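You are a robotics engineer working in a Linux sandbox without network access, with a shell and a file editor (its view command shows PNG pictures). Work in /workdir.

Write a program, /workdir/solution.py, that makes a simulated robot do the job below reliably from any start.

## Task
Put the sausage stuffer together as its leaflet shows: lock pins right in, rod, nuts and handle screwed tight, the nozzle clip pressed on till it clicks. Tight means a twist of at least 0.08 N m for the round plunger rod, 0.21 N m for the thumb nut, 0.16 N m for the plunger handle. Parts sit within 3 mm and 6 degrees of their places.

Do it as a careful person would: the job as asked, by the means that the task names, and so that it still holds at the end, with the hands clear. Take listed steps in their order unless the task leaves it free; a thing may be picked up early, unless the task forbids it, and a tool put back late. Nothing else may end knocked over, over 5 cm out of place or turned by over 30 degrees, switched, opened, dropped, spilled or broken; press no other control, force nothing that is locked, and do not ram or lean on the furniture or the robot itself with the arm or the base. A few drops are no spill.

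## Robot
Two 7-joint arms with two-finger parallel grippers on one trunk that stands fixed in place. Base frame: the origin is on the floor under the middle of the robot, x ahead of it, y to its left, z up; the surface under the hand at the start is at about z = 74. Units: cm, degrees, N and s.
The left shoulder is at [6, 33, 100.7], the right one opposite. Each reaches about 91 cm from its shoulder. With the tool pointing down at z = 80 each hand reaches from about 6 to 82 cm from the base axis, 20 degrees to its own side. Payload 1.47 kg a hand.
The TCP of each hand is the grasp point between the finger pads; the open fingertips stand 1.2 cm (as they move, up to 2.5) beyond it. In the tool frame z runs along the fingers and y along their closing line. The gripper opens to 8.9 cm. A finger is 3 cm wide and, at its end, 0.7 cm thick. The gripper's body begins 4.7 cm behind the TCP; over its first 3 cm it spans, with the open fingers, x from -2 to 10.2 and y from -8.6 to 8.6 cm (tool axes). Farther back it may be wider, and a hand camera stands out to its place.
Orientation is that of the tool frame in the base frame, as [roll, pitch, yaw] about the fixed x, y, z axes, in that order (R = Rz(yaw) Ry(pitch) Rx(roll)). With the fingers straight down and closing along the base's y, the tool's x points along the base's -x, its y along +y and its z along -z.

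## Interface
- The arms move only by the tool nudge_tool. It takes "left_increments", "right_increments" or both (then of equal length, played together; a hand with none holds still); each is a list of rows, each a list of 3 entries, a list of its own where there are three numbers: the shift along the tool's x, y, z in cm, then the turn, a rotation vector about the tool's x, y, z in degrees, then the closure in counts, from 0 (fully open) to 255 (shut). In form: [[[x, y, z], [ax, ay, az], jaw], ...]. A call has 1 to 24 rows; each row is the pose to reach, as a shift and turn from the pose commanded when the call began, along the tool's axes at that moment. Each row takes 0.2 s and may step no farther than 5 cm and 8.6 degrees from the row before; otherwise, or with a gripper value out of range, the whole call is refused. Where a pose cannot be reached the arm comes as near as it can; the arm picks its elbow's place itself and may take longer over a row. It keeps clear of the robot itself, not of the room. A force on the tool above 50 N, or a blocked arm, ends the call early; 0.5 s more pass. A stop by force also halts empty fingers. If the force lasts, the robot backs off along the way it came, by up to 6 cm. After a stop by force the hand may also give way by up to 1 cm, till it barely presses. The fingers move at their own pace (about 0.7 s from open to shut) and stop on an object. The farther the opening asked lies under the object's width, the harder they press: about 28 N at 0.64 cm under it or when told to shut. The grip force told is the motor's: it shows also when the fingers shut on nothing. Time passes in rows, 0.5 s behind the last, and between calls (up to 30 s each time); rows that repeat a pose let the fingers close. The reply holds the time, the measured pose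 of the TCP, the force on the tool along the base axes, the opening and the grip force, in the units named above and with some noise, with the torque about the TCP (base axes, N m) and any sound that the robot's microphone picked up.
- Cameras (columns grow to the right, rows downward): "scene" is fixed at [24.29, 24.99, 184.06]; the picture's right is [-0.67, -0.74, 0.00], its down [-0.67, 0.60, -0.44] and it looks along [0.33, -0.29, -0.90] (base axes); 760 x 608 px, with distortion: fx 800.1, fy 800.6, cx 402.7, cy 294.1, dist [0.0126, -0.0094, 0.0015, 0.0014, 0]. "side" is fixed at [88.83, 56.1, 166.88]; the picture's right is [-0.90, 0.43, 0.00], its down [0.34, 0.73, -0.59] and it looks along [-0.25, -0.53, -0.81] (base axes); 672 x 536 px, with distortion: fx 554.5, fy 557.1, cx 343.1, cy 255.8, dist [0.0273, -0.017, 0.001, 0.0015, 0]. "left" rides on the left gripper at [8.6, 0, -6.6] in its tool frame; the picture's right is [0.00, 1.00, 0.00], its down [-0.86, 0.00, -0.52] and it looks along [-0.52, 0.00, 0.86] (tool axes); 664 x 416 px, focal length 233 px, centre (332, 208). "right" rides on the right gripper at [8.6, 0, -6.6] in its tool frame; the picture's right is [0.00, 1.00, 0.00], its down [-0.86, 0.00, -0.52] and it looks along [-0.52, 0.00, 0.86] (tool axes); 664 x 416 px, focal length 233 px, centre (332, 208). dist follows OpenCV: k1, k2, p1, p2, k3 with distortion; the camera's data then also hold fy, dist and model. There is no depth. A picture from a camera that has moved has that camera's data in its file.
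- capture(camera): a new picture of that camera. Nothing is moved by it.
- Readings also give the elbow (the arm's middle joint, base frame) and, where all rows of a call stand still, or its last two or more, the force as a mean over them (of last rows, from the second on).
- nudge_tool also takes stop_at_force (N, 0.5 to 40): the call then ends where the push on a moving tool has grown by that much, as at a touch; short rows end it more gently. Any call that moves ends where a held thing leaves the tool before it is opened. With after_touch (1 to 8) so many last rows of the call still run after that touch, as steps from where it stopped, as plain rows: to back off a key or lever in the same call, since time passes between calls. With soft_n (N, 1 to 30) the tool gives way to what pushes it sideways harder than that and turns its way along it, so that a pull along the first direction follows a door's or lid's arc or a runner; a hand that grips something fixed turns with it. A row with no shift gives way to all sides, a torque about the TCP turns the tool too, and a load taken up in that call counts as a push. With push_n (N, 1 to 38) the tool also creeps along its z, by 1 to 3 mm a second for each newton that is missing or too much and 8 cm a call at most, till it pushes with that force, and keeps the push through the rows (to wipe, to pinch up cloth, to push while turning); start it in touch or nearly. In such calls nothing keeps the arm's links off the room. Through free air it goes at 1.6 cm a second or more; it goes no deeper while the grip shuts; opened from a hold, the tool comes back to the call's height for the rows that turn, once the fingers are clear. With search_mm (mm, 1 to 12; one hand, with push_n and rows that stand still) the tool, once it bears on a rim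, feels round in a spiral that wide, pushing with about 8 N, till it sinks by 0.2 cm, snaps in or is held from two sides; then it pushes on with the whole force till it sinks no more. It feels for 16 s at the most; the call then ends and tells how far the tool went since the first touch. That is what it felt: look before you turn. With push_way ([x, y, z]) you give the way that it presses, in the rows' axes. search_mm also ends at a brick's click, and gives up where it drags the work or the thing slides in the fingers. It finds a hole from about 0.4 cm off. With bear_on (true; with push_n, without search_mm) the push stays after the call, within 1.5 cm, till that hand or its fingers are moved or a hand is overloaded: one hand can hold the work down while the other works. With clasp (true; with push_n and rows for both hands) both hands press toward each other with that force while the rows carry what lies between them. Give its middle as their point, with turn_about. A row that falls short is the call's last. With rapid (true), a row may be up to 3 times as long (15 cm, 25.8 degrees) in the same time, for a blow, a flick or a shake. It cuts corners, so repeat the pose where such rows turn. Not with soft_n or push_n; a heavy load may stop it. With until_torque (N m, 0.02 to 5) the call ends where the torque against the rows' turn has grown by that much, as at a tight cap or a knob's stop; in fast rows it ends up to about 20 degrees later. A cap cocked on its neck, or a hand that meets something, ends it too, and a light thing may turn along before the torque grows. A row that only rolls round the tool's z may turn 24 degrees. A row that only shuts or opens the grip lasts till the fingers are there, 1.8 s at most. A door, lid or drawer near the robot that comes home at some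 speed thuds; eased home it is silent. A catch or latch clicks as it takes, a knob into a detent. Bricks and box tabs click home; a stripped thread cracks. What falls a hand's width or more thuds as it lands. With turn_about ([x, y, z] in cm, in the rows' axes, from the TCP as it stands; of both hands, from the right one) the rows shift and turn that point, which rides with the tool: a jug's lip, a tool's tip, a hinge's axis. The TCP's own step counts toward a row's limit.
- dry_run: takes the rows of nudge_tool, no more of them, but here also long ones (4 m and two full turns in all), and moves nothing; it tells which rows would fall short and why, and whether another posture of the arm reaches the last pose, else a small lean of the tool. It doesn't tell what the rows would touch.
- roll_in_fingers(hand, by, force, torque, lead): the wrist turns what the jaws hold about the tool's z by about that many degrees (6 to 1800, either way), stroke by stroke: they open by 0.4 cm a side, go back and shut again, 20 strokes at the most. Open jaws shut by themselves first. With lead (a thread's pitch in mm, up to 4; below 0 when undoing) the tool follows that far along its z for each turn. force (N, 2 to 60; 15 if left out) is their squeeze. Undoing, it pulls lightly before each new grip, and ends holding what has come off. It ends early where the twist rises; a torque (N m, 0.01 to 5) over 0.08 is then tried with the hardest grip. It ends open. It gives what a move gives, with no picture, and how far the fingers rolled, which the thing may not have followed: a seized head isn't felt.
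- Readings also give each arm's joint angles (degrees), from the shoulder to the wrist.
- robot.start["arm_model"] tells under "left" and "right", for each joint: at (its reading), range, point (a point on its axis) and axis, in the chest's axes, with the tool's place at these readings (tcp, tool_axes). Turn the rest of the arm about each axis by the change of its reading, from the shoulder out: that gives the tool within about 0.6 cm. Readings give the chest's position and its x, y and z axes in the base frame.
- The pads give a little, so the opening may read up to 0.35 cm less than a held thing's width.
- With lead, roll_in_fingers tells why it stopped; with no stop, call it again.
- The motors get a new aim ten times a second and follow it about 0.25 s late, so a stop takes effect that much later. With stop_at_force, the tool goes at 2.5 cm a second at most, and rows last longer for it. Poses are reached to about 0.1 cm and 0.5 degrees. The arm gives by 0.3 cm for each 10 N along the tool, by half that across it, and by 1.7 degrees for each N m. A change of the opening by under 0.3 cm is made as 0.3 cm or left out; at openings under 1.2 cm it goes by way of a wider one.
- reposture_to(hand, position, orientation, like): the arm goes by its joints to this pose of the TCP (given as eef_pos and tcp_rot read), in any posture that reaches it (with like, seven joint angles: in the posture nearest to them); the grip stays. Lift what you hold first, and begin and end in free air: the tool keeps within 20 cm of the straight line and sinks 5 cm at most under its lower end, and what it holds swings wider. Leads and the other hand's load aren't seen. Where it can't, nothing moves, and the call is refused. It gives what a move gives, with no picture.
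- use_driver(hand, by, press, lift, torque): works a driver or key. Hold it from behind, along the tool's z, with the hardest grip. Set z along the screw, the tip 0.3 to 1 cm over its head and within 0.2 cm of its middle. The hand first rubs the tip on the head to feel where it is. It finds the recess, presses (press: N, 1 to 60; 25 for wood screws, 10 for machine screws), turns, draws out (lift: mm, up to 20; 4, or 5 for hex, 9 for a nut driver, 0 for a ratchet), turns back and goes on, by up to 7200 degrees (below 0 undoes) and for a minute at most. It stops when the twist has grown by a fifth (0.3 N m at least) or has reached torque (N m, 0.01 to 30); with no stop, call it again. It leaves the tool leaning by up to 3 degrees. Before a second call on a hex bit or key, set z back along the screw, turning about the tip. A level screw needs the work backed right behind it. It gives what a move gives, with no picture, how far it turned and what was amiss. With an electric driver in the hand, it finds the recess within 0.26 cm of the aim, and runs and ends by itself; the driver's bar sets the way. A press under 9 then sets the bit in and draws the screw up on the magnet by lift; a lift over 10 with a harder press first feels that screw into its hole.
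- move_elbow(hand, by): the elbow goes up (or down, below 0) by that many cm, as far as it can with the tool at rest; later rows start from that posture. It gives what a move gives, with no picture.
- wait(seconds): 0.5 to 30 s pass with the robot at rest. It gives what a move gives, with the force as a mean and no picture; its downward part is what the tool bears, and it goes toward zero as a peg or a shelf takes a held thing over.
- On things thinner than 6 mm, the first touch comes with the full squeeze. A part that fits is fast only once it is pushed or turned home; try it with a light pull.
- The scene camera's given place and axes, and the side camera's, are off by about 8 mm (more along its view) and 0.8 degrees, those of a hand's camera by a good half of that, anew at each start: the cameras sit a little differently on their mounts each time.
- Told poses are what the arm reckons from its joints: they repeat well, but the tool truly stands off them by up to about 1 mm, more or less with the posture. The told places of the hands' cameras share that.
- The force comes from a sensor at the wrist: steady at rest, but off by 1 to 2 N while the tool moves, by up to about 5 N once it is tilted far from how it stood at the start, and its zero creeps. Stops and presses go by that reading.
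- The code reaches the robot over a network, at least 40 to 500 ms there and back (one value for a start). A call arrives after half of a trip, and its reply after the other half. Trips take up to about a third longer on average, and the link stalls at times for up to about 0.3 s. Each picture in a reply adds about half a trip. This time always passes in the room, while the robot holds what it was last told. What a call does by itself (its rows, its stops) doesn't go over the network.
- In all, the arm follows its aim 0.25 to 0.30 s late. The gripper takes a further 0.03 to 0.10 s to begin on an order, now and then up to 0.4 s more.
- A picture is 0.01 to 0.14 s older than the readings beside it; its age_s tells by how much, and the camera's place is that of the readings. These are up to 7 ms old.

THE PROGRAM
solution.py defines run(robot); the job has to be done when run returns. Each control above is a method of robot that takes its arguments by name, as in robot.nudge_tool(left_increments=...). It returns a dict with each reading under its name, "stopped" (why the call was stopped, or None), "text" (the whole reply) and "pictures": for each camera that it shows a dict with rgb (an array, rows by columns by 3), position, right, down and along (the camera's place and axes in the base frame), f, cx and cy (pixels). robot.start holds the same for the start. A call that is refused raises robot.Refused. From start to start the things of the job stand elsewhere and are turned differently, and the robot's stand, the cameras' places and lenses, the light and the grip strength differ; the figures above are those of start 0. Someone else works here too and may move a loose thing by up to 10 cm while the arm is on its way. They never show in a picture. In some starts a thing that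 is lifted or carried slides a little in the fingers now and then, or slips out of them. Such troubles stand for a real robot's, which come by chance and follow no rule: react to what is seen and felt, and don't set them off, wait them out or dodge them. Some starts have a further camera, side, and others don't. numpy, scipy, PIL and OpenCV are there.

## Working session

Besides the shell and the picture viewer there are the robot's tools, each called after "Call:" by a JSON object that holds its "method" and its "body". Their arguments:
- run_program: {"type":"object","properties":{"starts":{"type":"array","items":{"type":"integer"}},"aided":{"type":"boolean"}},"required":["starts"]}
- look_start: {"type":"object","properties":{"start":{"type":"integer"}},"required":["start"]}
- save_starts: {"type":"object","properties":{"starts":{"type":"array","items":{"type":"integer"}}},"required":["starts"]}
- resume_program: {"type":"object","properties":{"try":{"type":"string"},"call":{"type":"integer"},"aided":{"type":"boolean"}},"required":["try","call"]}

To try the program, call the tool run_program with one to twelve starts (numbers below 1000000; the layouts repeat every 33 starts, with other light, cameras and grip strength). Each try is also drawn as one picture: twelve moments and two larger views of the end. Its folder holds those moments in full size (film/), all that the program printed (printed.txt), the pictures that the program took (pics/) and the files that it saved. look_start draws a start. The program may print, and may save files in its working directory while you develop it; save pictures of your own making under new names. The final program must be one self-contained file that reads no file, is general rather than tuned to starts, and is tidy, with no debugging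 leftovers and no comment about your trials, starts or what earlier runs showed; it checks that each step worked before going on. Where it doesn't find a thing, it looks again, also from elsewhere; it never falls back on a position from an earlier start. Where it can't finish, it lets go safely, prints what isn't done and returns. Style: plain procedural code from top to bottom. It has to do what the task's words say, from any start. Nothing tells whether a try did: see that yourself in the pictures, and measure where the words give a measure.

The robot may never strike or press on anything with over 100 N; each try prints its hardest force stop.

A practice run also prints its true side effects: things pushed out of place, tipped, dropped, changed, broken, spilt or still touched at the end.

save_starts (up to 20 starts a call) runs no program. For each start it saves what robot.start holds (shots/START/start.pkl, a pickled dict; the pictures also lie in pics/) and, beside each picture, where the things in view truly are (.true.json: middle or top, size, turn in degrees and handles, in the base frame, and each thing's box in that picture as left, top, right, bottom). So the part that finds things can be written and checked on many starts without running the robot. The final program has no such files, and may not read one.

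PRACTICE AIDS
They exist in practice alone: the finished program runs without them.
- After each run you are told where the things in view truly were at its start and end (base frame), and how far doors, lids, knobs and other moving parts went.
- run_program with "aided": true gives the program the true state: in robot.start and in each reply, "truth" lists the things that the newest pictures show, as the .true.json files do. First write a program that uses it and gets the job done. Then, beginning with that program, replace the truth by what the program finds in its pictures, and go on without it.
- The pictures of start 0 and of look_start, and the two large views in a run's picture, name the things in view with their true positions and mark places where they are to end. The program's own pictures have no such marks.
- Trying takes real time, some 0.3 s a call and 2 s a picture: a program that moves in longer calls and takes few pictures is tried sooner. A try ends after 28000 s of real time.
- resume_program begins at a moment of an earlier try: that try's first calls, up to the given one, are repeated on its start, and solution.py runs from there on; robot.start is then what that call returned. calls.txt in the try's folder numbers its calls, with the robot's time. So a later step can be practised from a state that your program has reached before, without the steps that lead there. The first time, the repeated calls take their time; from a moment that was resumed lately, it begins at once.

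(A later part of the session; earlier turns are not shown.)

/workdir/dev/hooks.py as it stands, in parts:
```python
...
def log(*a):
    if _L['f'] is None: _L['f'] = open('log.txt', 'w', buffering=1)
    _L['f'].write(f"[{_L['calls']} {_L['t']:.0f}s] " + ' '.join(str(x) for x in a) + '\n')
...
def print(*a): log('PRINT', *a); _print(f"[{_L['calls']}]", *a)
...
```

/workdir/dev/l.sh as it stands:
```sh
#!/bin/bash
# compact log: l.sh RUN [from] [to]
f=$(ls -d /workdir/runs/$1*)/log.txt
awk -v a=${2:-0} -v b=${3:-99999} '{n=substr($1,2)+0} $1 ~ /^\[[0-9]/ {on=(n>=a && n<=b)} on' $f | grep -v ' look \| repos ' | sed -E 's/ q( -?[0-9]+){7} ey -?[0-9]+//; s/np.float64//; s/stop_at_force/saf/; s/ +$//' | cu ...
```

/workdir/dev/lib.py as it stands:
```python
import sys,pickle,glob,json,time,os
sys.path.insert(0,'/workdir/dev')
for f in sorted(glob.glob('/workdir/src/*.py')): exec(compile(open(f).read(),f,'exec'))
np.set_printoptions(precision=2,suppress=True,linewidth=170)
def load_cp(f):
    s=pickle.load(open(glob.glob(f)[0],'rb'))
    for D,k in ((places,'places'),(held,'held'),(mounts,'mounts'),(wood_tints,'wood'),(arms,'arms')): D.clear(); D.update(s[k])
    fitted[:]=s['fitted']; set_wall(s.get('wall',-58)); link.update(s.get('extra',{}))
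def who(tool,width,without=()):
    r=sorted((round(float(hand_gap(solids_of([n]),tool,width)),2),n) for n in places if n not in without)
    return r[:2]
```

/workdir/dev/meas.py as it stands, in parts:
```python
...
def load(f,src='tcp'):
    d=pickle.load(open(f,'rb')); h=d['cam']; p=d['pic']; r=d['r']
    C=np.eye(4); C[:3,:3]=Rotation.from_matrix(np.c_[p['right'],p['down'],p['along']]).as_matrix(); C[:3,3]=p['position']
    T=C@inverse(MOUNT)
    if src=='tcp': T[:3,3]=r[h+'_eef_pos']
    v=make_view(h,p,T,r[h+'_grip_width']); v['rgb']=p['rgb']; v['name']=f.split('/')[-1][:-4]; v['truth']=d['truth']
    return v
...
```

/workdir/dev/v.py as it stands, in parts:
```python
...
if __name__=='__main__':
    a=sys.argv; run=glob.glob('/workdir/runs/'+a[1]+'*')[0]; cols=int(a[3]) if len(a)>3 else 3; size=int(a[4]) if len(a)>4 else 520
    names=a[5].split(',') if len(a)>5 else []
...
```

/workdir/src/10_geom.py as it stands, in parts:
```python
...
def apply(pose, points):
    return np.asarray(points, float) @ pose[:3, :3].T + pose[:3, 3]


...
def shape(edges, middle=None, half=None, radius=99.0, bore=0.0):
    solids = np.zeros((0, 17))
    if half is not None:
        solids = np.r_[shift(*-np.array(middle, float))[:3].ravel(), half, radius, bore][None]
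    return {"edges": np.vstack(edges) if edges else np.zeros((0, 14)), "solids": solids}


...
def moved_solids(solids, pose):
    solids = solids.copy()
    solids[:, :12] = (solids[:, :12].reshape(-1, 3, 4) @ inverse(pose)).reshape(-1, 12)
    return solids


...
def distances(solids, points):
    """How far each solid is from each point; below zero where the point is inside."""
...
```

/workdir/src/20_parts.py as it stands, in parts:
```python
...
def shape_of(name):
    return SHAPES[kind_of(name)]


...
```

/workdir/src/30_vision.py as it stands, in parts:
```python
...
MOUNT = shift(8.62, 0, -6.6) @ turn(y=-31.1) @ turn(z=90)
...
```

```bash
cd /workdir; python3 dev/v.py 037_start24 "418 420 428 430" 2 460 "nut 1,post 1"; cp tmp/a.png tmp/b.png; python3 dev/v.py 037_start4 "457 459" 2 460 "nut 1,post 1"; python3 -c "
import cv2,numpy as np
a,b=cv2.imread('tmp/b.png'),cv2.imread('tmp/a.png');W=max(a.shape[1],b.shape[1])
cv2.imwrite('tmp/a.png',np.vstack([cv2.copyMakeBorder(x,0,0,0,W-x.shape[1],0) for x in (a,b)]))"; grep -h "^\[42[34] \|^\[433 " runs/037_start24/log.txt | grep -o "\['the.*"; grep -h "^\[46[23] " runs/037_start4/log.txt | grep -o "\['the.*"; W=200 dev/l.sh 037_start8 455 475 | grep -v "nudge . 1r"; grep -h "machine moved" runs/037_start24/log.txt | tail -22 | cut -c1-80
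```

```text
['the left tool went since the first touch: [-0.06, -0.24, 0.0]']
['the left tool went since the first touch: [-0.51, 0.19, 0.0]']
['the left tool went since the first touch: [-0.02, -0.3, 0.0]']
['the left tool went since the first touch: [-0.43, 0.47, -0.51]']
['the left tool went since the first touch: [0.4, -0.43, -0.07]']
[456 831s] refit nut 1 45.51 -4.76 74.02 | 0.1 0.0 0.0 moved -0.01 0.00 -0.00 share 0.99
[458 834s] nudge l 8r j119 {'saf': 8} 45.52 -4.79 77.03 | -179.7 -0.2 -15.1 F 0.1 0.5 -0.1 T -0.07 0.02 0.00 w 4.77 0.0
[460 837s] nudge l 3r j255  45.53 -4.75 79.02 | -179.8 -0.2 -15.1 F -0.1 0.3 -0.5 T -0.02 -0.02 -0.02 w 3.0 28.2
[461 837s] held nut 1 change -0.05 -0.00 0.02 0.00 -1.41 0.00 share 0.72
[461 837s] held nut 1 change -0.07 -0.00 0.05 0.01 -1.87 0.00 share 0.72
[465 842s] held nut 1 change -0.01 0.00 0.01 0.05 -0.48 0.00 share 0.67
[465 842s] held nut 1 change -0.02 0.00 0.02 0.05 -0.63 0.00 share 0.67
[465 842s] machine moved -0.12 -0.01 -0.01 0.00 0.00 -0.14 share 0.79
[465 842s] top post 1 61.08 7.03 off seat 0.20 -0.07 share 0.78
[466 845s] nudge l 4r j255 {'saf': 5} 60.88 7.13 98.31 | -179.9 -2.5 -45.1 F 0.2 0.4 0.1 T -0.04 0.02 -0.01 w 3.0 27.9
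[467 845s] held nut 1 change 0.01 -0.00 -0.00 0.04 0.07 0.01 share 0.67
[467 845s] held nut 1 change 0.01 0.00 -0.01 0.03 0.14 0.00 share 0.67
[468 846s] lined up nut 1 err 0.00 -0.01 1.97 0.05 -0.04 -0.02 [('thumb nut', [61.0, 7.1, 96.2], 6.0, 2, [95.2, 97.2]), ('thumb nut', [49.8, -12.8, 74.9], -94.0, 0, [74.0, 75.8])]
[469 849s] nudge l 16r j255 {'saf': 4} 60.85 7.15 97.15 | 180.0 -2.4 -45.1 F -0.5 0.4 0.4 T -0.03 0.04 -0.01 w 3.0 27.9  STOP row 10 (left hand): force as was asked; the commanded pose now lies on the
[469 849s] inserted nut 1 -0.05 -0.02 0.81 -0.02 0.08 -0.02
[471 852s] nudge l 8r j132  60.88 7.16 97.10 | -180.0 2.4 135.5 F -0.1 0.5 -0.2 T -0.06 -0.01 0.00 w 4.28 0.0
[474 858s] nudge l 14r j255 {'until_torque': 0.065} 60.91 7.10 97.03 | 179.9 0.0 -178.1 F -0.5 0.8 0.1 T -0.06 -0.03 0.00 w 3.0 27.8
[151 309s] machine moved -0.01 -0.00 -0.00 -0.00 0.00 -0.01 share 0.84
[169 342s] machine moved -0.08 -0.11 -0.03 -0.00 0.00 0.19 share 0.90
[223 444s] machine moved 0.04 0.01 0.04 -0.00 0.00 -0.31 share 0.86
[226 448s] machine moved -0.02 -0.02 -0.01 -0.00 0.00 -0.01 share 0.87
[238 470s] machine moved 0.02 0.04 -0.01 0.00 0.00 -0.10 share 0.86
[240 477s] machine moved 0.04 0.05 -0.00 -0.00 0.00 0.49 share 0.77
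[247 505s] machine moved 0.05 0.02 0.04 -0.00 0.00 0.66 share 0.65
[298 595s] machine moved -0.05 -0.09 -0.00 0.00 0.00 -0.34 share 0.73
[300 597s] machine moved -0.06 0.01 0.05 -0.00 0.00 -0.40 share 0.72
[306 610s] machine moved 0.01 0.00 -0.01 -0.00 0.00 0.07 share 0.74
[318 630s] machine moved 0.06 0.00 -0.08 -0.00 0.00 0.37 share 0.85
[320 632s] machine moved 0.04 0.02 0.03 0.00 0.00 0.07 share 0.83
[328 662s] machine moved 0.01 -0.00 -0.05 -0.00 0.00 -0.47 share 0.78
[342 686s] machine moved 0.02 0.08 0.06 -0.00 0.00 0.82 share 0.78
[344 688s] machine moved -0.02 0.02 0.01 -0.00 0.00 0.05 share 0.79
[369 744s] machine moved -0.04 -0.08 0.03 -0.00 0.00 -1.18 share 0.74
[371 746s] machine moved 0.01 0.01 -0.00 -0.00 0.00 0.10 share 0.72
[398 796s] machine moved 0.03 0.11 -0.07 -0.00 -0.00 0.56 share 0.77
[406 815s] machine moved -0.03 -0.04 -0.02 -0.00 -0.00 0.38 share 0.77
[418 832s] machine moved -0.02 -0.21 0.04 0.00 0.00 -0.72 share 0.81
[428 879s] machine moved -0.01 0.12 -0.01 -0.00 -0.00 0.54 share 0.76
[475 1004s] machine moved -0.23 0.02 -0.02 0.00 0.00 -0.63 share 0.65
```

View /workdir/tmp/a.png

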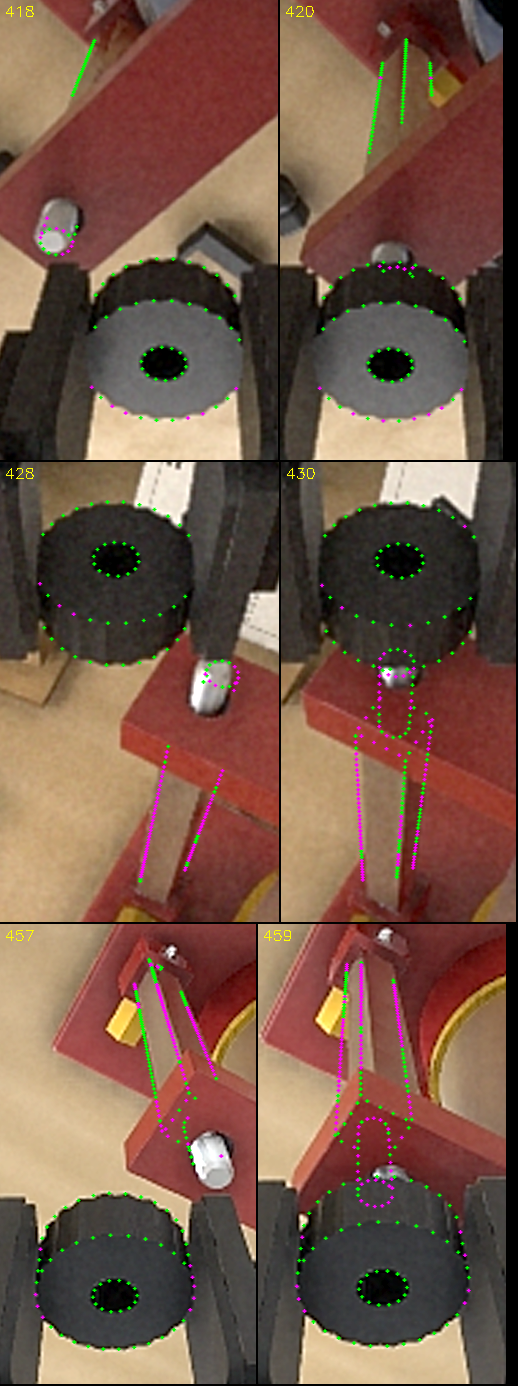

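```bash
cd /workdir; cat dev/lib.py | head -20; cat > tmp/c1.py <<'E'
exec(open('/workdir/dev/lib.py').read())
def P(T): return ' '.join(f'{v:.2f}' for v in T[:3, 3]) + ' | ' + ' '.join(f'{v:.2f}' for v in Rotation.from_matrix(T[:3, :3]).as_euler('xyz', degrees=True))
for r in ('037_start4','037_start24','037_start8','037_start2'):
    for c in ('bring_base_near','gasket','nut_1'):
        try: s=pickle.load(open(f'/workdir/runs/{r}/cp_{c}.pkl','rb'))
        except: continue
        print(r,c,P(s['places']['base']))
d=pickle.load(open('/workdir/runs/037_start4/v0459l.pkl','rb'))['state']; print(P(d['places']['base']),P(d['held']['left'][1]),P(d['places']['post 1']))
E
python3 tmp/c1.py; W=200 dev/l.sh 037_start4 440 453 | grep -v "grip "; grep -h "calibrated" runs/037*/log.txt
```

```text
import sys,pickle,glob,json,time,os
sys.path.insert(0,'/workdir/dev')
for f in sorted(glob.glob('/workdir/src/*.py')): exec(compile(open(f).read(),f,'exec'))
np.set_printoptions(precision=2,suppress=True,linewidth=170)
def load_cp(f):
    s=pickle.load(open(glob.glob(f)[0],'rb'))
    for D,k in ((places,'places'),(held,'held'),(mounts,'mounts'),(wood_tints,'wood'),(arms,'arms')): D.clear(); D.update(s[k])
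    fitted[:]=s['fitted']; set_wall(s.get('wall',-58)); link.update(s.get('extra',{}))
def who(tool,width,without=()):
    r=sorted((round(float(hand_gap(solids_of([n]),tool,width)),2),n) for n in places if n not in without)
    return r[:2]
037_start4 bring_base_near 69.59 -3.58 73.97 | 0.03 -0.05 6.75
037_start4 gasket 61.08 -3.69 73.96 | 0.04 -0.28 1.83
037_start4 nut_1 60.77 -3.47 74.02 | 0.05 -0.28 1.60
037_start24 bring_base_near 68.09 5.31 74.10 | 0.01 -0.11 -0.98
037_start24 gasket 61.89 2.48 74.12 | 0.51 -0.63 -2.90
037_start24 nut_1 61.93 2.61 73.99 | 0.50 -0.64 -2.05
037_start8 bring_base_near 64.62 -1.83 74.00 | -0.04 -0.23 2.05
037_start8 gasket 60.92 -1.12 74.02 | -0.33 -0.51 -0.21
037_start8 nut_1 60.99 -1.11 74.01 | -0.33 -0.51 0.06
037_start2 bring_base_near 70.13 8.08 73.90 | 0.01 -0.06 -2.33
037_start2 gasket 57.80 6.23 73.93 | 0.22 -0.43 -6.32
60.95 -3.40 74.00 | 0.05 -0.28 1.76 -0.05 0.00 3.08 | -179.91 -0.10 165.00 60.73 4.79 75.49 | 0.05 -0.28 1.76
[440 858s] nudge r 19r j255 {'saf': 4} 61.14 -3.45 94.64 | -179.8 -0.2 -88.3 F -0.5 0.1 -1.1 T -0.08 -0.03 0.00 w 3.2 27.8  STOP row 19 (right hand): force as was asked; the commanded pose now lies on
[440 858s] inserted crossbar 0.06 -0.03 0.07 -0.24 0.16 0.16
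[441 860s] nudge r 1r j129  61.15 -3.45 94.66 | -179.7 -0.2 -88.3 F -0.2 -0.3 0.3 T 0.06 -0.01 0.01 w 4.36 0.0
[442 862s] nudge r 7r j129  61.07 -3.40 99.64 | -179.8 -0.2 -88.3 F 0.0 -0.3 -0.2 T 0.05 0.02 0.00 w 4.36 0.0
[443 862s] machine moved -0.31 0.01 0.02 0.00 -0.00 -0.06 share 0.65
[443 862s] refit crossbar 61.06 -3.46 92.11 | -0.2 -0.1 1.8 moved 0.31 -0.01 0.41 share 0.80
[443 862s] CHECKPOINT nut 1
[445 868s] nudge l 1r j119  34.04 31.01 104.02 | -179.9 0.1 0.0 F 0.4 0.2 -0.1 T -0.04 0.06 0.01 w 4.72 0.1
[447 872s] refit nut 1 49.51 -1.64 74.07 | -0.1 0.0 0.0 moved -0.10 -0.06 -0.00 share 0.98
[448 874s] nudge l 1r j119  49.58 -1.59 81.04 | 179.9 0.0 165.2 F 0.5 0.1 -0.1 T -0.03 0.07 0.02 w 4.76 0.1
[449 876s] nudge l 8r j119 {'saf': 8} 49.56 -1.64 77.07 | 179.9 0.0 165.3 F 0.4 0.2 -0.3 T -0.05 0.05 0.02 w 4.72 0.1
[450 877s] nudge l 1r j255  49.56 -1.64 77.07 | 179.9 0.0 164.8 F 0.4 0.1 -0.3 T -0.03 0.06 0.01 w 3.0 28.1
[451 878s] nudge l 3r j255  49.47 -1.63 79.02 | 179.9 0.0 164.7 F 0.4 0.1 -0.5 T -0.03 0.06 0.01 w 3.0 27.7
[452 878s] held nut 1 change -0.07 0.00 0.05 -0.02 0.34 0.00 share 0.82
[21 37s] calibrated 0.76 8 left 0.25 0.14 -0.34 0.23 -0.07 -0.11 right 0.39 0.50 -0.34 0.44 -0.04 -0.67 base 70.06 8.04 73.99 | -0.0 0.0 177.7
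[34 96s] calibrated 0.81 14 left 0.25 0.17 -0.29 0.26 0.01 -0.04 right 0.38 0.38 -0.13 0.31 0.07 -0.63 base 70.13 8.08 73.90 | 0.0 -0.1 -2.3
[21 41s] calibrated 0.81 8 left 0.32 0.29 -0.98 0.73 -0.07 -0.34 right -0.12 0.42 0.04 0.84 -0.39 -0.28 base 68.06 5.37 73.98 | 0.0 -0.1 -0.9
[34 102s] calibrated 0.82 14 left 0.36 0.27 -0.93 0.58 -0.20 -0.40 right -0.10 0.39 0.09 0.73 -0.38 -0.18 base 68.09 5.31 74.10 | 0.0 -0.1 -1.0
[20 38s] calibrated 0.81 8 left -0.20 0.51 0.36 -0.36 0.14 0.77 right -0.05 0.25 -0.29 0.32 0.41 -0.27 base 69.54 -3.61 73.99 | -0.0 -0.1 6.8
[33 99s] calibrated 0.8 14 left -0.21 0.51 0.40 -0.39 0.17 0.76 right 0.03 0.30 -0.14 0.31 0.38 -0.25 base 69.59 -3.58 73.97 | 0.0 -0.1 6.7
[22 37s] calibrated 0.78 8 left 0.22 -0.02 -0.20 -0.27 0.47 0.22 right 0.05 -0.74 -0.70 0.08 -0.25 0.16 base 64.65 -1.77 73.99 | 0.0 -0.1 2.0
[35 95s] calibrated 0.79 14 left 0.24 -0.02 -0.19 -0.24 0.37 0.19 right 0.08 -0.76 -0.67 0.08 -0.31 0.18 base 64.62 -1.83 74.00 | -0.0 -0.2 2.1
```

```bash
cd /workdir; awk '{n=substr($1,2)+0} n>=453 && n<=463' runs/037_start4/log.txt | cut -c1-330 | grep -v "held\|look"; W=220 dev/l.sh 037_start8 524 560 | grep -v "nudge . 1r\|^.[0-9]* [0-9]*s. grip" | head -30
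```

```text
[453 882s] repos l   43.14 4.68 85.12 | -179.8 0.1 164.7 F 0.5 0.2 -0.3 T -0.04 0.07 0.02 w 3.0 28.2 q 15 9 22 127 -5 44 -154 ey 62 dq 1  
[454 886s] repos l   56.77 5.39 102.84 | 178.5 -1.3 -79.6 F 0.4 0.0 -0.3 T -0.02 0.05 0.01 w 3.0 27.8 q 21 21 8 80 -1 80 -50 ey 62 dq 2  
[455 888s] repos l   63.96 8.95 104.37 | -179.4 0.0 32.1 F 0.5 0.3 -0.1 T -0.06 0.07 0.01 w 3.0 28.0 q 26 35 -6 56 3 90 53 ey 64 dq 3  
[456 890s] repos l   59.24 6.81 99.28 | 179.9 0.1 31.6 F 0.3 0.3 -0.3 T -0.06 0.07 0.01 w 3.0 28.1 q 27 24 -1 81 1 75 57 ey 63 dq 1  
[457 890s] machine moved 0.17 0.07 -0.02 -0.00 0.00 0.16 share 0.60
[457 890s] top post 1 60.73 4.79 off seat 0.00 0.00 share 0.44
[458 892s] nudge l 4r j255 {'stop_at_force': 5} 60.93 4.86 97.66 | 179.7 0.1 31.7 F -0.1 0.5 3.8 T -0.04 0.06 0.01 w 3.0 28.3 q 28 29 -1 76 1 75 58 ey 61   
[460 894s] nudge l 1r j255 {'stop_at_force': 5} 61.03 4.85 97.67 | 179.8 -0.4 31.6 F 0.1 0.3 5.0 T -0.06 0.07 0.01 w 3.0 27.7 q 28 29 -1 76 0 75 59 ey 61   
[460 894s] lined up nut 1 err -0.09 0.17 1.90 0.20 0.08 -0.16 [('thumb nut', [50.7, 15.2, 74.9], 97.0, 0, [74.0, 75.8]), ('thumb nut', [60.9, 4.8, 95.5], -60.0, 1, [94.6, 96.4])]
[461 895s] nudge l 15r j255 {'stop_at_force': 4} 61.11 4.82 97.68 | 179.6 -0.5 31.6 F 0.2 0.5 0.5 T -0.05 0.08 0.02 w 3.0 27.8 q 28 29 -1 76 0 74 58 ey 61  STOP row 4 (left hand): force as was asked; the commanded pose now lies on the row's line, as far along as the tool ["stopped in row 4 (left hand): the force on the tool chan
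[462 907s] nudge l 2r j255 {'push_n': 8, 'search_mm': 3, 'push_way': [-0.008367609338968416, -0.005218729632345257, 0.9850791909578777]} 60.64 5.32 97.15 | 179.2 0.6 31.6 F 0.5 -5.6 7.3 T -0.37 -0.02 0.04 w 3.0 28.4 q 27 28 -1 78 1 73 58 ey 62   ['the left tool went since the first touch: [-0.43, 0.47, -0.51]']
[463 924s] nudge l 2r j255 {'push_n': 8, 'search_mm': 5, 'push_way': [0.010545172316164933, -0.012095404839895359, 0.9849978502544221]} 61.04 4.89 97.07 | -179.8 0.2 29.9 F 0.1 0.6 7.6 T 0.09 0.06 0.02 w 3.0 27.5 q 28 30 -1 75 0 75 57 ey 61   ['the left tool went since the first touch: [0.4, -0.43, -0.07]']
[463 924s] PRINT Trouble: the nut 1 did not go in.
[527 953s] refit nut 2 49.80 -12.78 73.98 | 0.1 0.0 0.0 moved 0.06 -0.01 -0.00 share 0.95
[529 956s] nudge r 8r j119 {'saf': 8} 49.80 -12.80 76.96 | -179.9 -0.3 -89.9 F 0.3 0.1 0.4 T 0.00 0.03 0.02 w 4.77 0.1
[531 959s] nudge r 3r j255  49.81 -12.76 78.93 | -179.9 -0.1 -90.0 F -0.1 0.0 -0.1 T 0.01 -0.03 0.02 w 2.92 28.1
[532 959s] held nut 2 change -0.19 0.01 0.05 -0.02 0.08 0.00 share 0.94
[535 962s] held nut 2 change -0.03 -0.00 0.04 0.02 0.28 0.00 share 0.84
[535 962s] machine moved -0.04 0.05 -0.03 0.00 0.00 -0.40 share 0.69
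[535 962s] top post 2 60.84 -9.55 off seat 0.03 -0.21 share 0.71
[536 964s] nudge r 4r j255 {'saf': 5} 60.68 -9.65 98.70 | -179.4 -0.3 -89.7 F 0.3 0.3 0.5 T -0.02 0.03 0.01 w 2.92 27.5
[537 964s] held nut 2 change 0.00 0.00 0.00 -0.01 -0.46 -0.00 share 0.77
[537 964s] held nut 2 change -0.01 0.00 0.01 -0.00 -0.32 -0.01 share 0.81
[538 965s] lined up nut 2 err -0.01 -0.00 2.04 0.18 0.02 -0.03 [('thumb nut', [60.9, 7.1, 94.3], -22.0, 0, [93.4, 95.2]), ('thumb nut', [60.7, -9.6, 96.6], -94.0, 0, [95.7, 97.5])]
[539 968s] nudge r 16r j255 {'saf': 4} 60.71 -9.64 97.59 | -179.5 -0.3 -89.7 F -0.3 0.2 0.9 T -0.02 -0.04 0.02 w 2.92 27.1  STOP row 12 (right hand): force as was asked; the commanded pose now lies on the row's line, as 
[539 968s] inserted nut 2 0.05 -0.00 0.93 0.18 0.02 -0.03
[541 972s] nudge r 12r j134  60.69 -9.69 97.54 | -179.7 0.6 -176.6 F -0.1 -0.1 0.3 T 0.03 -0.03 0.01 w 4.2 0.0
[543 974s] LOST nut 2 60.84 -9.45 94.42 | 0.2 -0.1 -86.8 [('thumb nut', [60.9, 7.1, 94.3], -22.0, 0, [93.4, 95.2]), ('thumb nut', [60.7, -9.6, 96.6], -94.0, 0, [95.7, 97.5])]
[543 974s] PRINT Trouble: the nut 2 slipped out of the fingers.
[543 974s] RECOVER (False,) held [] lost ['nut 2']
[545 977s] nudge r 7r j221  60.68 -9.47 102.58 | -179.9 0.1 -176.8 F 0.1 0.1 0.2 T -0.01 0.00 0.01 w 1.2 0.0
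```

```bash
cd /workdir; python3 - <<'E'
import pickle,numpy as np
for r,c in (('4','gasket'),('4','nut_1'),('24','nut_1'),('8','nut_2')):
    s=pickle.load(open(f'runs/037_start{r}/cp_{c}.pkl','rb')); print(r,c,np.linalg.svd(s['places']['base'][:3,:3])[1])
E
W=200 dev/l.sh 037_start2 163 207 | grep -v "nudge . 1r\|judged" | cut -c1-190 | head -40; ls runs/037_start2/v019* runs/037_start2/v020*|grep png | tr '\n' ' '
```

```text
4 gasket [1. 1. 1.]
4 nut_1 [0.99964136 0.98578589 0.97213655]
24 nut_1 [0.99999554 0.99903493 0.99869119]
8 nut_2 [1.00486495 1.00380604 0.99965119]
[164 333s] refit piston 61.55 2.41 81.42 | 0.5 -0.6 -3.0 moved -0.06 -0.10 0.01 share 0.68
[166 337s] nudge r 8r j129 {'saf': 8} 60.61 1.96 85.74 | 179.2 74.9 -153.7 F -0.6 0.1 -0.5 T 0.01 -0.08 -0.07 w 4.4 0.0
[169 342s] held rod change 0.02 0.03 -0.05 0.40 0.04 -0.01 share 0.86
[169 342s] machine moved -0.08 -0.11 -0.03 -0.00 0.00 0.19 share 0.90
[169 342s] top piston 61.70 2.49 off seat -0.03 0.06 share 0.76
[170 344s] nudge l 2r j255 {'saf': 5} 61.51 2.36 98.90 | 179.4 -0.1 102.2 F 0.0 0.5 -1.5 T -0.07 -0.01 0.00 w 1.4 28.1
[171 344s] held rod change 0.05 0.02 -0.02 0.20 -0.12 0.00 share 0.88
[171 344s] top piston 61.76 2.48 off seat 0.03 0.04 share 0.75
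[172 345s] lined up rod err -0.08 0.02 1.97 0.12 0.19 -0.01 [('round plunger rod', [61.5, 2.5, 93.2], -63.0, 1, [86.8, 99.5])]
[173 348s] nudge l 16r j255 {'saf': 4} 61.61 2.31 97.52 | 179.4 -0.1 102.2 F 0.2 0.7 -0.8 T -0.12 0.01 -0.02 w 1.4 28.3  STOP row 12 (left hand): force as was asked; the commanded pose now l
[173 348s] inserted rod 0.02 0.00 0.69 0.02 0.22 -0.01
[175 351s] nudge l 2r j177  61.55 2.30 97.54 | 179.2 0.1 130.1 F -0.2 0.5 -0.5 T -0.07 -0.05 -0.01 w 2.72 0.1
[178 357s] nudge l 14r j255 {'until_torque': 0.065} 61.67 2.40 97.46 | 180.0 0.2 171.5 F -0.6 0.0 -0.6 T -0.08 -0.02 -0.02 w 1.37 28.0
[180 361s] nudge l 13r j177  61.70 2.40 97.48 | 179.8 0.1 115.4 F -0.1 0.4 -0.3 T -0.05 -0.03 -0.01 w 2.72 0.0
[183 368s] nudge l 13r j255 {'until_torque': 0.065} 61.70 2.46 97.38 | 180.0 0.2 171.3 F -0.2 -0.1 -0.5 T -0.03 -0.10 -0.02 w 1.4 28.2
[185 372s] nudge l 13r j177  61.67 2.37 97.36 | 179.6 0.1 115.8 F -0.5 0.0 -0.4 T 0.00 -0.08 -0.02 w 2.72 0.0
[188 378s] nudge l 13r j255 {'until_torque': 0.065} 61.69 2.43 97.27 | -180.0 0.4 171.3 F 0.4 0.1 -0.5 T -0.10 0.01 -0.01 w 1.37 28.3
[190 383s] nudge l 13r j177  61.65 2.41 97.30 | 179.9 0.1 115.6 F -0.3 0.4 -0.2 T -0.06 -0.05 -0.01 w 2.72 0.0
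[193 389s] nudge l 13r j255 {'until_torque': 0.065} 61.65 2.45 97.19 | -179.9 0.3 170.9 F -0.2 0.4 -0.6 T -0.05 -0.04 -0.02 w 1.4 27.8
[195 393s] nudge l 13r j177  61.63 2.37 97.23 | 179.8 -0.2 116.0 F -0.6 0.1 -0.8 T -0.01 -0.09 -0.02 w 2.72 0.1
[198 399s] nudge l 13r j255 {'until_torque': 0.065} 61.67 2.42 97.13 | 179.9 0.4 171.5 F 0.1 1.1 -0.5 T -0.06 -0.09 -0.01 w 1.4 28.0
[200 404s] nudge l 13r j177  61.63 2.40 97.08 | 179.7 -0.2 115.2 F -0.1 0.4 -0.8 T -0.05 -0.01 0.00 w 2.72 0.0
[203 410s] nudge l 13r j255 {'until_torque': 0.065} 61.68 2.46 97.05 | 180.0 0.3 171.3 F -1.0 0.6 -0.7 T -0.02 -0.07 -0.03 w 1.4 28.1
[205 414s] nudge l 13r j177  61.70 2.42 97.09 | 179.7 0.1 115.4 F -0.9 0.3 -0.6 T -0.04 -0.11 -0.02 w 2.72 0.1
runs/037_start2/v0190l.png runs/037_start2/v0192l.png runs/037_start2/v0194l.png runs/037_start2/v0196l.png runs/037_start2/v0200r.png runs/037_start2/v0202r.png runs/037_start2/v0204r.png runs/037_start2/v0206r.png awk: warning: command line argument `/workdir/runs/037_start2' is a directory: skipped
```

```bash
cd /workdir; sed -i 's#^f=.*#f=/workdir/runs/$1/log.txt; [ -f $f ] || f=$(ls -d /workdir/runs/$1* | head -1)/log.txt#' dev/l.sh; sed -i "s#run=glob.glob('/workdir/runs/'+a\[1\]+'\*')\[0\]#run=sorted(glob.glob('/workdir/runs/'+a[1]+'*'))[0]#" dev/v.py; W=200 dev/l.sh 037_start2 163 207 | grep -v "nudge . 1r\|grip " | cut -c1-190 | head -40; python3 dev/v.py 037_start2 "192 194 200" 3 420 "rod,base"
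```

```text
[165 298s] refit piston 57.77 6.20 81.32 | 0.2 -0.4 -6.4 moved -0.06 0.05 0.00 share 0.71
[167 301s] nudge r 9r j129 {'saf': 8} 56.96 5.63 85.64 | -179.5 74.8 -140.9 F -0.5 0.4 -0.5 T 0.03 -0.05 -0.12 w 4.41 0.0
[170 306s] held rod change -0.02 0.00 -0.01 0.13 -0.03 -0.00 share 0.81
[170 306s] machine moved -0.08 0.04 0.06 0.00 0.00 0.02 share 0.92
[170 306s] top piston 57.89 6.25 off seat 0.14 0.08 share 0.61
[171 308s] nudge l 2r j255 {'saf': 5} 57.85 6.24 99.05 | -179.9 -0.5 -6.2 F 0.5 0.1 -1.3 T -0.02 0.08 0.00 w 1.41 28.3
[172 308s] held rod change 0.01 0.00 0.00 0.05 -0.10 -0.00 share 0.83
[172 308s] top piston 57.93 6.28 off seat 0.18 0.11 share 0.58
[173 309s] lined up rod err -0.05 0.05 2.13 -0.03 0.24 0.24 [('round plunger rod', [57.8, 6.2, 93.2], 9.0, 0, [86.9, 99.6])]
[174 311s] nudge l 16r j255 {'saf': 4} 57.95 6.26 98.18 | -179.9 -0.6 -6.3 F 0.9 0.2 0.4 T -0.03 0.06 0.00 w 1.41 28.5  STOP row 10 (left hand): force as was asked; the commanded pose now li
[175 329s] nudge l 2r j255 {'push_n': 8, 'search_mm': 3, 'push_way': [-0.003020415978208077, -0.0020985875865033228, 0.9999932364869111]} 58.22 6.24 97.99 | 180.0 -1.2 -7.6 F 0.6 0.3 6.4 T 0
[175 329s] inserted rod 0.08 0.44 0.96 0.53 -0.03 -1.15
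[179 334s] nudge l 6r j177  58.33 6.25 98.64 | 180.0 -0.1 131.7 F 0.5 -0.2 0.2 T 0.05 0.09 0.01 w 2.73 0.1
[180 335s] nudge l 2r j177 {'saf': 8} 58.36 6.28 98.01 | 180.0 -0.1 131.6 F 0.5 0.2 0.6 T -0.03 0.08 0.00 w 2.73 0.0
[181 336s] LOST rod 58.41 6.18 85.76 | -0.1 0.4 56.6 [('round plunger rod', [57.8, 6.2, 93.2], 9.0, 0, [86.9, 99.6])]
[181 336s] PRINT Trouble: the rod slipped out of the fingers.
[181 336s] RECOVER (False,) held [] lost ['rod']
[183 339s] nudge l 7r j221  58.38 6.28 102.96 | 180.0 -0.1 131.6 F 0.5 0.0 0.6 T 0.01 0.08 -0.01 w 1.2 0.1
[185 342s] nudge r 7r j153  53.12 2.51 86.91 | -179.9 74.8 -141.3 F 0.1 0.3 -0.6 T 0.05 -0.04 -0.05 w 3.57 0.0
[206 388s] judged rod 76.71 37.77 74.76 | 0.1 0.1 0.0 0.51
[206 388s] judged rod 54.43 -17.29 74.67 | -0.0 90.0 -94.2 0.84
[206 388s] find rod 54.43 -17.29 74.67 | -0.0 90.0 -94.2 cpu 19
[206 388s] PRINT Trouble: no hand can get at the rod.
[206 388s] RECOVER (True,) held [] lost []
```

View /workdir/tmp/a.png

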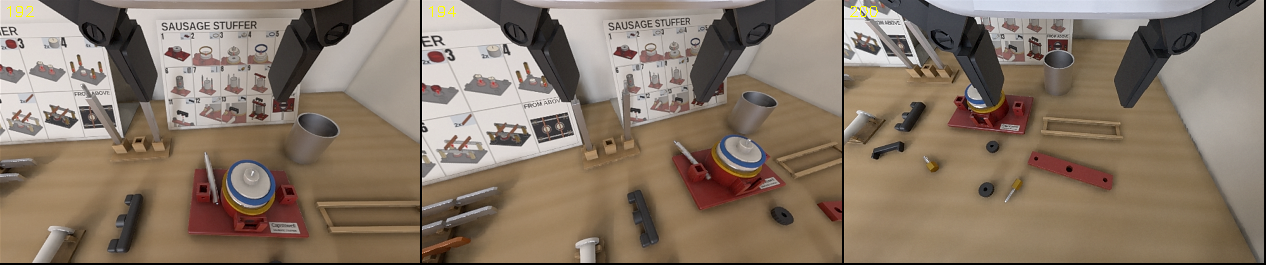

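```bash
cd /workdir; W=200 dev/l.sh 037_start4 465 520 | grep -v "grip \|nudge . 1r j0" | cut -c1-170 | head -44; grep -h "^\[51[1-9] \|^\[520" runs/037_start4/log.txt | grep repos | cut -c1-200
```

```text
[465 928s] LOST nut 1 59.09 5.93 98.75 | -1.5 -0.8 -135.0 [('thumb nut', [50.7, 15.2, 74.9], 97.0, 0, [74.0, 75.8]), ('thumb nut', [60.9, 4.8, 95.5], -60.0, 1, [94.6, 96.
[465 928s] PRINT Trouble: the nut 1 slipped out of the fingers.
[465 928s] RECOVER (True,) held [] lost ['nut 1']
[466 930s] nudge l 1r j221  59.14 5.84 102.38 | -179.3 1.0 30.0 F 0.3 0.1 -0.2 T -0.03 0.04 0.02 w 1.2 0.2
[467 932s] nudge l 7r j221  59.29 5.80 107.38 | -179.3 1.0 30.0 F 0.2 0.1 -0.3 T -0.03 0.05 0.00 w 1.2 0.1
[486 972s] judged nut 1 46.03 29.34 74.01 | -0.0 0.0 0.0 0.38
[486 972s] judged nut 1 60.44 4.75 94.02 | 0.2 -0.2 2.4 0.64
[486 972s] judged nut 1 60.16 4.87 94.22 | -0.5 -1.1 1.6 0.88
[486 972s] find nut 1 60.16 4.87 94.22 | -0.5 -1.1 1.6 cpu 13
[488 1007s] nudge l 1r j119  34.06 31.03 104.02 | 179.9 -0.1 0.1 F 0.2 0.0 -0.2 T -0.03 0.02 0.01 w 4.8 0.1
[490 1010s] refit nut 1 50.69 15.24 74.10 | 0.0 0.0 -0.0 moved 0.05 -0.04 -0.00 share 0.99
[491 1011s] nudge l 1r j119  50.69 15.26 81.11 | -179.7 -0.1 14.9 F 0.2 0.0 -0.3 T -0.02 0.03 0.02 w 4.8 0.1
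[492 1013s] nudge l 8r j119 {'saf': 8} 50.71 15.27 77.05 | -179.8 -0.1 14.9 F 0.3 -0.1 0.0 T -0.01 0.03 0.02 w 4.8 0.1
[493 1015s] nudge l 1r j255  50.67 15.29 77.03 | -179.8 -0.1 14.9 F 0.2 0.1 0.0 T -0.03 0.03 0.02 w 2.96 28.1
[494 1016s] nudge l 3r j255  50.62 15.34 79.06 | -179.8 -0.1 14.9 F 0.2 0.0 -0.6 T -0.04 0.03 0.02 w 2.96 27.7
[495 1016s] held nut 1 change -0.03 -0.00 0.08 0.03 0.26 -0.00 share 0.87
[497 1018s] held nut 1 change -0.02 0.00 0.02 0.03 -0.07 -0.00 share 0.86
[498 1019s] nudge l 3r j255 {'saf': 5} 48.06 15.08 77.64 | -179.9 0.0 14.9 F 0.2 0.0 -0.5 T -0.03 0.04 0.02 w 2.96 27.8
[499 1021s] nudge l 5r j255 {'saf': 3} 48.05 15.08 77.05 | -179.9 0.0 14.9 F 0.2 0.0 -0.1 T -0.03 0.01 0.01 w 2.96 27.7  STOP row 5 (left hand): force as was asked; the c
[500 1022s] nudge l 1r j136  48.05 15.08 77.05 | -179.9 0.0 14.9 F 0.2 0.0 -0.3 T -0.03 0.03 0.02 w 4.16 0.0
[501 1024s] nudge l 7r j136  48.03 15.07 82.09 | -179.9 0.0 14.9 F 0.1 -0.1 -0.5 T -0.02 0.01 0.01 w 4.16 0.0
[502 1024s] refit nut 1 48.03 15.08 74.00 | -0.0 -0.0 -0.0 moved 0.03 0.08 0.00 share 0.96
[503 1037s] nudge l 1r j119  48.03 15.08 82.06 | -179.9 0.0 14.9 F 0.1 -0.1 -0.4 T -0.01 0.02 0.01 w 4.76 0.1
[508 1044s] refit nut 1 60.24 4.86 94.22 | -0.5 -1.1 1.5 moved 0.08 -0.01 0.00 share 0.66
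[509 1045s] nudge l 1r j119  60.33 4.91 100.54 | -179.4 0.1 -26.4 F 0.3 0.1 0.2 T -0.04 0.04 0.01 w 4.76 0.0
[510 1047s] nudge l 8r j119 {'saf': 8} 60.31 4.90 96.85 | -179.4 0.2 -26.4 F 0.2 0.0 -0.1 T -0.02 0.03 0.02 w 4.76 0.0
[511 1049s] nudge l 1r j255  60.30 4.89 96.86 | -179.4 0.2 -26.5 F 0.1 0.0 0.0 T -0.03 0.02 0.01 w 2.88 27.5
[512 1050s] nudge l 3r j255  60.14 4.85 97.44 | -179.5 0.8 -26.5 F 0.8 -2.2 -24.2 T -0.15 -0.06 0.02 w 2.88 28.0
[513 1050s] held nut 1 change 0.01 -0.02 0.08 0.00 -0.00 0.00 share 0.00
[513 1050s] held nut 1 change -0.38 -0.03 1.00 -0.05 9.98 0.04 share 0.47
[513 1050s] PRINT Trouble: the left arm cannot reach where it should go.
[513 1050s] RECOVER (False,) held ['nut 1'] lost []
[514 1052s] nudge l 1r j255 {'saf': 15} 59.91 4.75 97.60 | -179.5 1.3 -26.6 F 1.2 -4.1 -27.2 T -0.07 -0.16 0.05 w 2.88 28.4
[514 1052s] PRINT Trouble: the left arm cannot reach where it should go.
[514 1052s] RECOVER (True,) held ['nut 1'] lost []
[515 1062s] nudge l 1r j255 {'saf': 15} 59.74 4.67 97.68 | -179.4 1.7 -26.6 F 1.3 -3.7 -27.2 T -0.01 -0.15 0.05 w 2.88 27.7
[515 1062s] PRINT Trouble: the left arm cannot reach where it should go.
[515 1062s] RECOVER (False,) held ['nut 1'] lost []
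[516 1073s] nudge l 1r j255 {'saf': 15} 59.57 4.60 97.77 | -179.3 2.3 -26.6 F 1.8 -3.6 -26.5 T -0.06 -0.24 0.05 w 2.88 28.4
[516 1073s] PRINT Trouble: the left arm cannot reach where it should go.
[516 1073s] RECOVER (True,) held ['nut 1'] lost []
[517 1083s] nudge l 1r j255 {'saf': 15} 59.45 4.60 97.76 | -179.3 2.5 -26.7 F 1.9 -2.9 -25.6 T -0.12 -0.19 0.05 w 2.88 28.4
[517 1083s] PRINT Trouble: the left arm cannot reach where it should go.
[517 1083s] RECOVER (False,) held ['nut 1'] lost []
[520 1114s] repos r   34.02 -26.99 104.01 | 179.8 -0.2 0.0 F 0.1 -0.2 0.1 T 0.04 0.04 0.00 w 8.88 0.0 q 8 -38 3 138 2 80 10 ey 11 dq 0  
```

```bash
cd /workdir; grep -h "refit barrel\|held barrel" runs/037*/log.txt | cut -c1-120; cat > tmp/c2.py <<'E'
exec(open('/workdir/dev/lib.py').read())
import re
for r in ('037_start8','037_start4','037_start24'):
    for l in open(f'/workdir/runs/{r}/log.txt'):
        m=re.match(r'\[(\d+) \d+s\] refit ([a-z]+(?: \d)?) .*share (\S+)',l)
        if m and int(m[1])<600:
            f=glob.glob(f'/workdir/runs/{r}/v{int(m[1]):04d}?.pkl')
            if not f: continue
            d=pickle.load(open(f[0],'rb')); P=d['state']['places']
            if m[2] in P:
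                dist=distances(moved_solids(shape_of(m[2])['solids'],P[m[2]]),[apply(d['tool'],MOUNT[:3,3])]).min()
                if dist<9 or float(m[3])<0.66: print(r[4:],m[1],m[2],round(dist,1),m[3],end='; ')
E
python3 tmp/c2.py; echo; grep -h "pressed\|inserted" runs/037_start24/log.txt runs/037_start4/log.txt runs/037_start8/log.txt | cut -c1-80 | tr '\n' ';'
```

```text
[230 459s] refit barrel 71.29 -17.54 73.90 | 0.0 0.9 -0.4 moved 0.05 0.06 0.01 share 0.54
[230 459s] refit barrel 71.28 -17.60 74.06 | 0.0 0.9 8.2 moved 0.03 0.01 0.16 share 0.65
[235 466s] held barrel change 0.00 0.04 0.03 0.30 0.19 -0.90 share 0.94
[238 470s] held barrel change -0.00 0.01 0.01 0.01 -0.00 0.00 share 0.92
[240 477s] held barrel change 0.01 -0.00 0.00 -0.01 0.06 0.01 share 0.89
[247 505s] refit barrel 61.87 2.41 80.62 | 0.1 -0.1 -2.1 moved 0.04 -0.09 -0.00 share 0.93
[235 462s] refit barrel 35.16 -10.62 73.93 | 0.2 0.1 0.0 moved 0.09 -0.28 0.00 share 0.57
[235 462s] refit barrel 35.17 -10.61 74.02 | 0.2 0.1 -2.4 moved 0.10 -0.27 0.09 share 0.70
[240 468s] held barrel change -0.08 0.06 0.05 0.03 -0.03 0.51 share 0.81
[243 472s] held barrel change -0.01 0.01 0.01 0.06 0.10 -0.17 share 0.94
[245 480s] held barrel change 0.00 0.00 0.00 0.02 0.08 -0.05 share 0.96
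[250 490s] refit barrel 61.04 -3.63 80.67 | -0.0 0.1 1.4 moved 0.07 -0.03 0.03 share 0.91
[214 385s] refit barrel 72.29 -21.55 73.82 | 0.6 1.3 -0.4 moved -0.17 -0.15 0.00 share 0.31
[214 385s] refit barrel 72.29 -21.61 73.94 | 0.6 1.3 9.1 moved -0.16 -0.19 0.12 share 0.50
[239 463s] refit barrel 72.40 -21.38 73.86 | 0.4 1.1 0.1 moved 0.03 0.02 0.00 share 0.48
[239 463s] refit barrel 72.37 -21.40 73.95 | 0.4 1.1 3.6 moved 0.00 0.01 0.09 share 0.70
[244 469s] held barrel change -0.04 0.03 -0.05 0.20 -1.10 -0.53 share 0.74
[244 469s] held barrel change -0.04 0.03 -0.05 0.20 -1.12 -0.51 share 0.73
[251 480s] held barrel change -0.03 0.00 0.04 0.05 0.39 -0.19 share 0.88
[253 487s] held barrel change 0.03 -0.00 -0.01 0.00 0.01 -0.02 share 0.90
[259 498s] refit barrel 60.89 -1.22 80.62 | 0.1 -0.0 -1.4 moved 0.03 -0.01 0.03 share 0.91
start8 95 gasket 15.9 0.59; start8 147 piston 10.6 0.50; start8 147 piston 10.6 0.63; start8 214 barrel 9.7 0.31; start8 214 barrel 9.7 0.50; start8 239 barrel 9.8 0.48; start4 109 gasket 16.2 0.65; start4 114 gasket 13.1 0.56; start4 119 gasket 13.1 0.57; start4 235 barrel 9.8 0.57; start24 112 gasket 15.9 0.64; start24 230 barrel 9.8 0.54; start24 230 barrel 9.8 0.65; 
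[109 244s] inserted gasket 0.01 -0.02 -0.06 -0.20 -0.00 0.21;[130 276s] inserted piston -0.00 -0.02 0.08 0.00 -0.10 -0.05;[148 305s] inserted seal 0.04 -0.05 0.05 -0.24 -0.30 -0.09;[173 348s] inserted rod 0.02 0.00 0.69 0.02 0.22 -0.01;[243 500s] inserted barrel 0.10 0.20 0.13 -0.36 0.96 -1.20;[303 606s] inserted post 2 0.04 0.01 0.13 0.05 -0.03 -0.01;[324 658s] inserted post 1 -0.03 -0.09 0.06 -0.44 0.07 -0.03;[346 694s] inserted pin 1 -0.01 -0.00 0.01 -0.21 0.28 0.05;[355 716s] pressed, short 0.07;[373 752s] inserted pin 2 -0.03 -0.01 -0.00 0.09 0.12 -0.03;[382 770s] pressed, short 0.08;[403 811s] inserted crossbar 0.00 -0.03 0.12 0.49 -0.15 0.05;[106 235s] inserted gasket -0.01 0.05 0.01 -0.05 -0.14 0.03;[113 251s] pressed, short 0.04;[118 262s] pressed, short 0.12;[135 285s] inserted piston 0.02 -0.01 -0.01 0.29 0.01 -0.09;[153 311s] inserted seal -0.02 -0.01 0.01 -0.23 -0.06 0.19;[178 355s] inserted rod -0.02 0.03 0.52 0.19 -0.20 -0.24;[247 487s] inserted barrel -0.01 0.03 0.07 0.11 -0.06 0.15;[272 530s] inserted post 2 0.02 0.01 -0.00 0.04 -0.14 -0.10;[364 712s] inserted post 1 -0.04 0.14 -0.04 -0.67 -1.41 -0.52;[387 751s] inserted pin 1 -0.01 0.00 0.01 -0.10 0.15 -0.11;[396 773s] pressed, short 0.03;[414 807s] inserted pin 2 -0.03 0.03 0.07 0.02 -0.13 0.07;[423 825s] pressed, short 0.06;[440 858s] inserted crossbar 0.06 -0.03 0.07 -0.24 0.16 0.16;[92 192s] inserted gasket -0.01 0.01 0.02 -0.14 0.25 -0.17;[112 220s] inserted piston -0.04 -0.06 0.07 -0.08 0.00 0.04;[130 245s] inserted seal -0.03 -0.02 0.06 -0.18 0.12 -0.20;[156 285s] inserted rod 0.01 -0.04 0.68 -0.07 0.01 -0.12;[256 494s] inserted barrel -0.02 -0.03 0.01 0.18 -0.13 0.03;[279 529s] inserted post 2 0.04 0.01 -0.05 0.01 -0.07 -0.18;[372 682s] inserted post 1 0.05 -0.09 0.24 0.19 0.53 -0.37;[393 714s]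 inserted pin 1 0.01 -0.00 0.06 0.14 -0.16 -0.07;[402 734s] pressed, short 0.11;[420 762s] inserted pin 2 0.00 -0.02 -0.03 0.25 -0.05 -0.10;[429 782s] pressed, short -0.03;[448 819s] inserted crossbar -0.07 -0.00 0.15 -0.42 -0.03 0.16;[469 849s] inserted nut 1 -0.05 -0.02 0.81 -0.02 0.08 -0.02;[539 968s] inserted nut 2 0.05 -0.00 0.93 0.18 0.02 -0.03;
```

```bash
cd /workdir; W=150 dev/l.sh 037_start4 106 120 | grep "refit\|pressed\|machine"; grep -h "refit gasket\|refit seal" runs/037_start{8,24,2}/log.txt | cut -c1-120; python3 dev/v.py 037_start4 "109 114 119" 3 420 "gasket"; grep -h CHECKPOINT runs/037_start24/log.txt | tr '\n' ';' | sed 's/CHECKPOINT//g'; W=150 dev/l.sh 037_start24 243 248
```

```text
[109 239s] machine moved -0.00 0.05 0.00 -0.00 -0.00 -0.04 share 0.82
[109 239s] refit gasket 61.01 -3.66 79.89 | 0.1 2.2 1.9 moved -0.03 0.01 -0.07 share 0.65
[113 251s] pressed, short 0.04
[114 251s] machine moved -0.12 0.17 0.02 -0.00 0.00 -0.23 share 0.79
[114 251s] refit gasket 60.91 -3.47 79.84 | 3.6 0.1 1.7 moved -0.02 0.02 -0.14 share 0.56
[118 262s] pressed, short 0.12
[119 262s] machine moved 0.07 -0.17 0.02 0.00 0.00 0.14 share 0.77
[119 262s] refit gasket 61.00 -3.75 79.98 | 0.3 -0.5 1.8 moved -0.01 -0.07 -0.02 share 0.57
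[80 176s] refit gasket 46.85 -21.94 75.14 | -0.1 -0.1 -0.1 moved 0.02 -0.08 0.01 share 0.81
[95 194s] refit gasket 60.97 -1.21 79.99 | 0.4 -0.6 -0.1 moved 0.04 -0.08 -0.02 share 0.59
[118 230s] refit seal 47.01 -33.34 75.09 | -0.0 0.1 -0.0 moved 0.00 0.06 0.01 share 0.91
[133 248s] refit seal 60.84 -1.10 82.30 | -0.8 -0.8 -0.2 moved -0.04 -0.08 -0.09 share 0.82
[97 229s] refit gasket 51.33 -17.13 75.18 | -0.0 -0.0 -0.0 moved 0.02 0.01 0.01 share 0.90
[112 248s] refit gasket 61.87 2.58 80.09 | 0.1 0.8 -3.0 moved 0.02 0.02 0.02 share 0.64
[136 287s] refit seal 44.80 -26.34 75.15 | 0.1 -0.0 -0.0 moved 0.15 0.20 0.01 share 0.96
[151 309s] refit seal 61.66 2.53 82.43 | 0.5 -1.0 -3.0 moved 0.06 0.04 0.01 share 0.86
[97 210s] refit gasket 52.68 -13.69 75.21 | -0.2 0.0 0.1 moved 0.17 0.09 -0.02 share 0.81
[112 227s] refit gasket 57.85 6.11 79.87 | -0.3 2.0 -6.4 moved 0.01 -0.04 -0.06 share 0.71
[136 257s] refit seal 51.93 -25.10 75.25 | -0.3 0.3 0.1 moved 0.21 0.17 -0.01 share 0.75
[151 275s] refit seal 57.71 6.15 82.21 | -0.1 -0.8 -6.4 moved -0.12 0.01 -0.11 share 0.93
[0 0s]  survey;[34 102s]  bring_base_near;[93 221s]  gasket;[112 248s]  piston;[133 279s]  seal;[151 309s]  rod;[226 448s]  barrel;[247 505s]  post 2;[306 610s]  post 1;[328 662s]  pin 1;[355 716s]  pin 2;[382 770s]  crossbar;[406 815s]  nut 1;[243 500s] nudge r 2r j255 {'push_n': 8, 'search_mm': 3, 'push_way': [0.7078052973396493, -0.0178049565441125, 0.7061831521624513]} 61.92 2.94 89.11 |
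[243 500s] inserted barrel 0.10 0.20 0.13 -0.36 0.96 -1.20
[244 502s] nudge r 1r j0  61.90 2.94 89.12 | 178.6 45.2 -80.4 F -0.7 -0.3 -1.2 T 0.13 -0.03 -0.06 w 8.88 0.1
[245 504s] nudge r 7r j0  62.73 -0.20 92.35 | 178.7 45.7 -79.6 F -0.5 0.1 -1.5 T 0.14 -0.04 -0.06 w 8.88 0.0
[246 505s] nudge r 1r j0  62.56 -0.51 92.52 | 178.5 45.2 -80.2 F -0.5 0.1 -1.5 T 0.13 -0.04 -0.06 w 8.88 0.1
[247 505s] machine moved 0.05 0.02 0.04 -0.00 0.00 0.66 share 0.65
[247 505s] refit barrel 61.87 2.41 80.62 | 0.1 -0.1 -2.1 moved 0.04 -0.09 -0.00 share 0.93
[247 505s] CHECKPOINT post 2
[247 505s] grip post 2 ('left', '73.44 24.08 87.27 | -179.9 -0.0 -86.2', (1.26)) cpu 0.2
```

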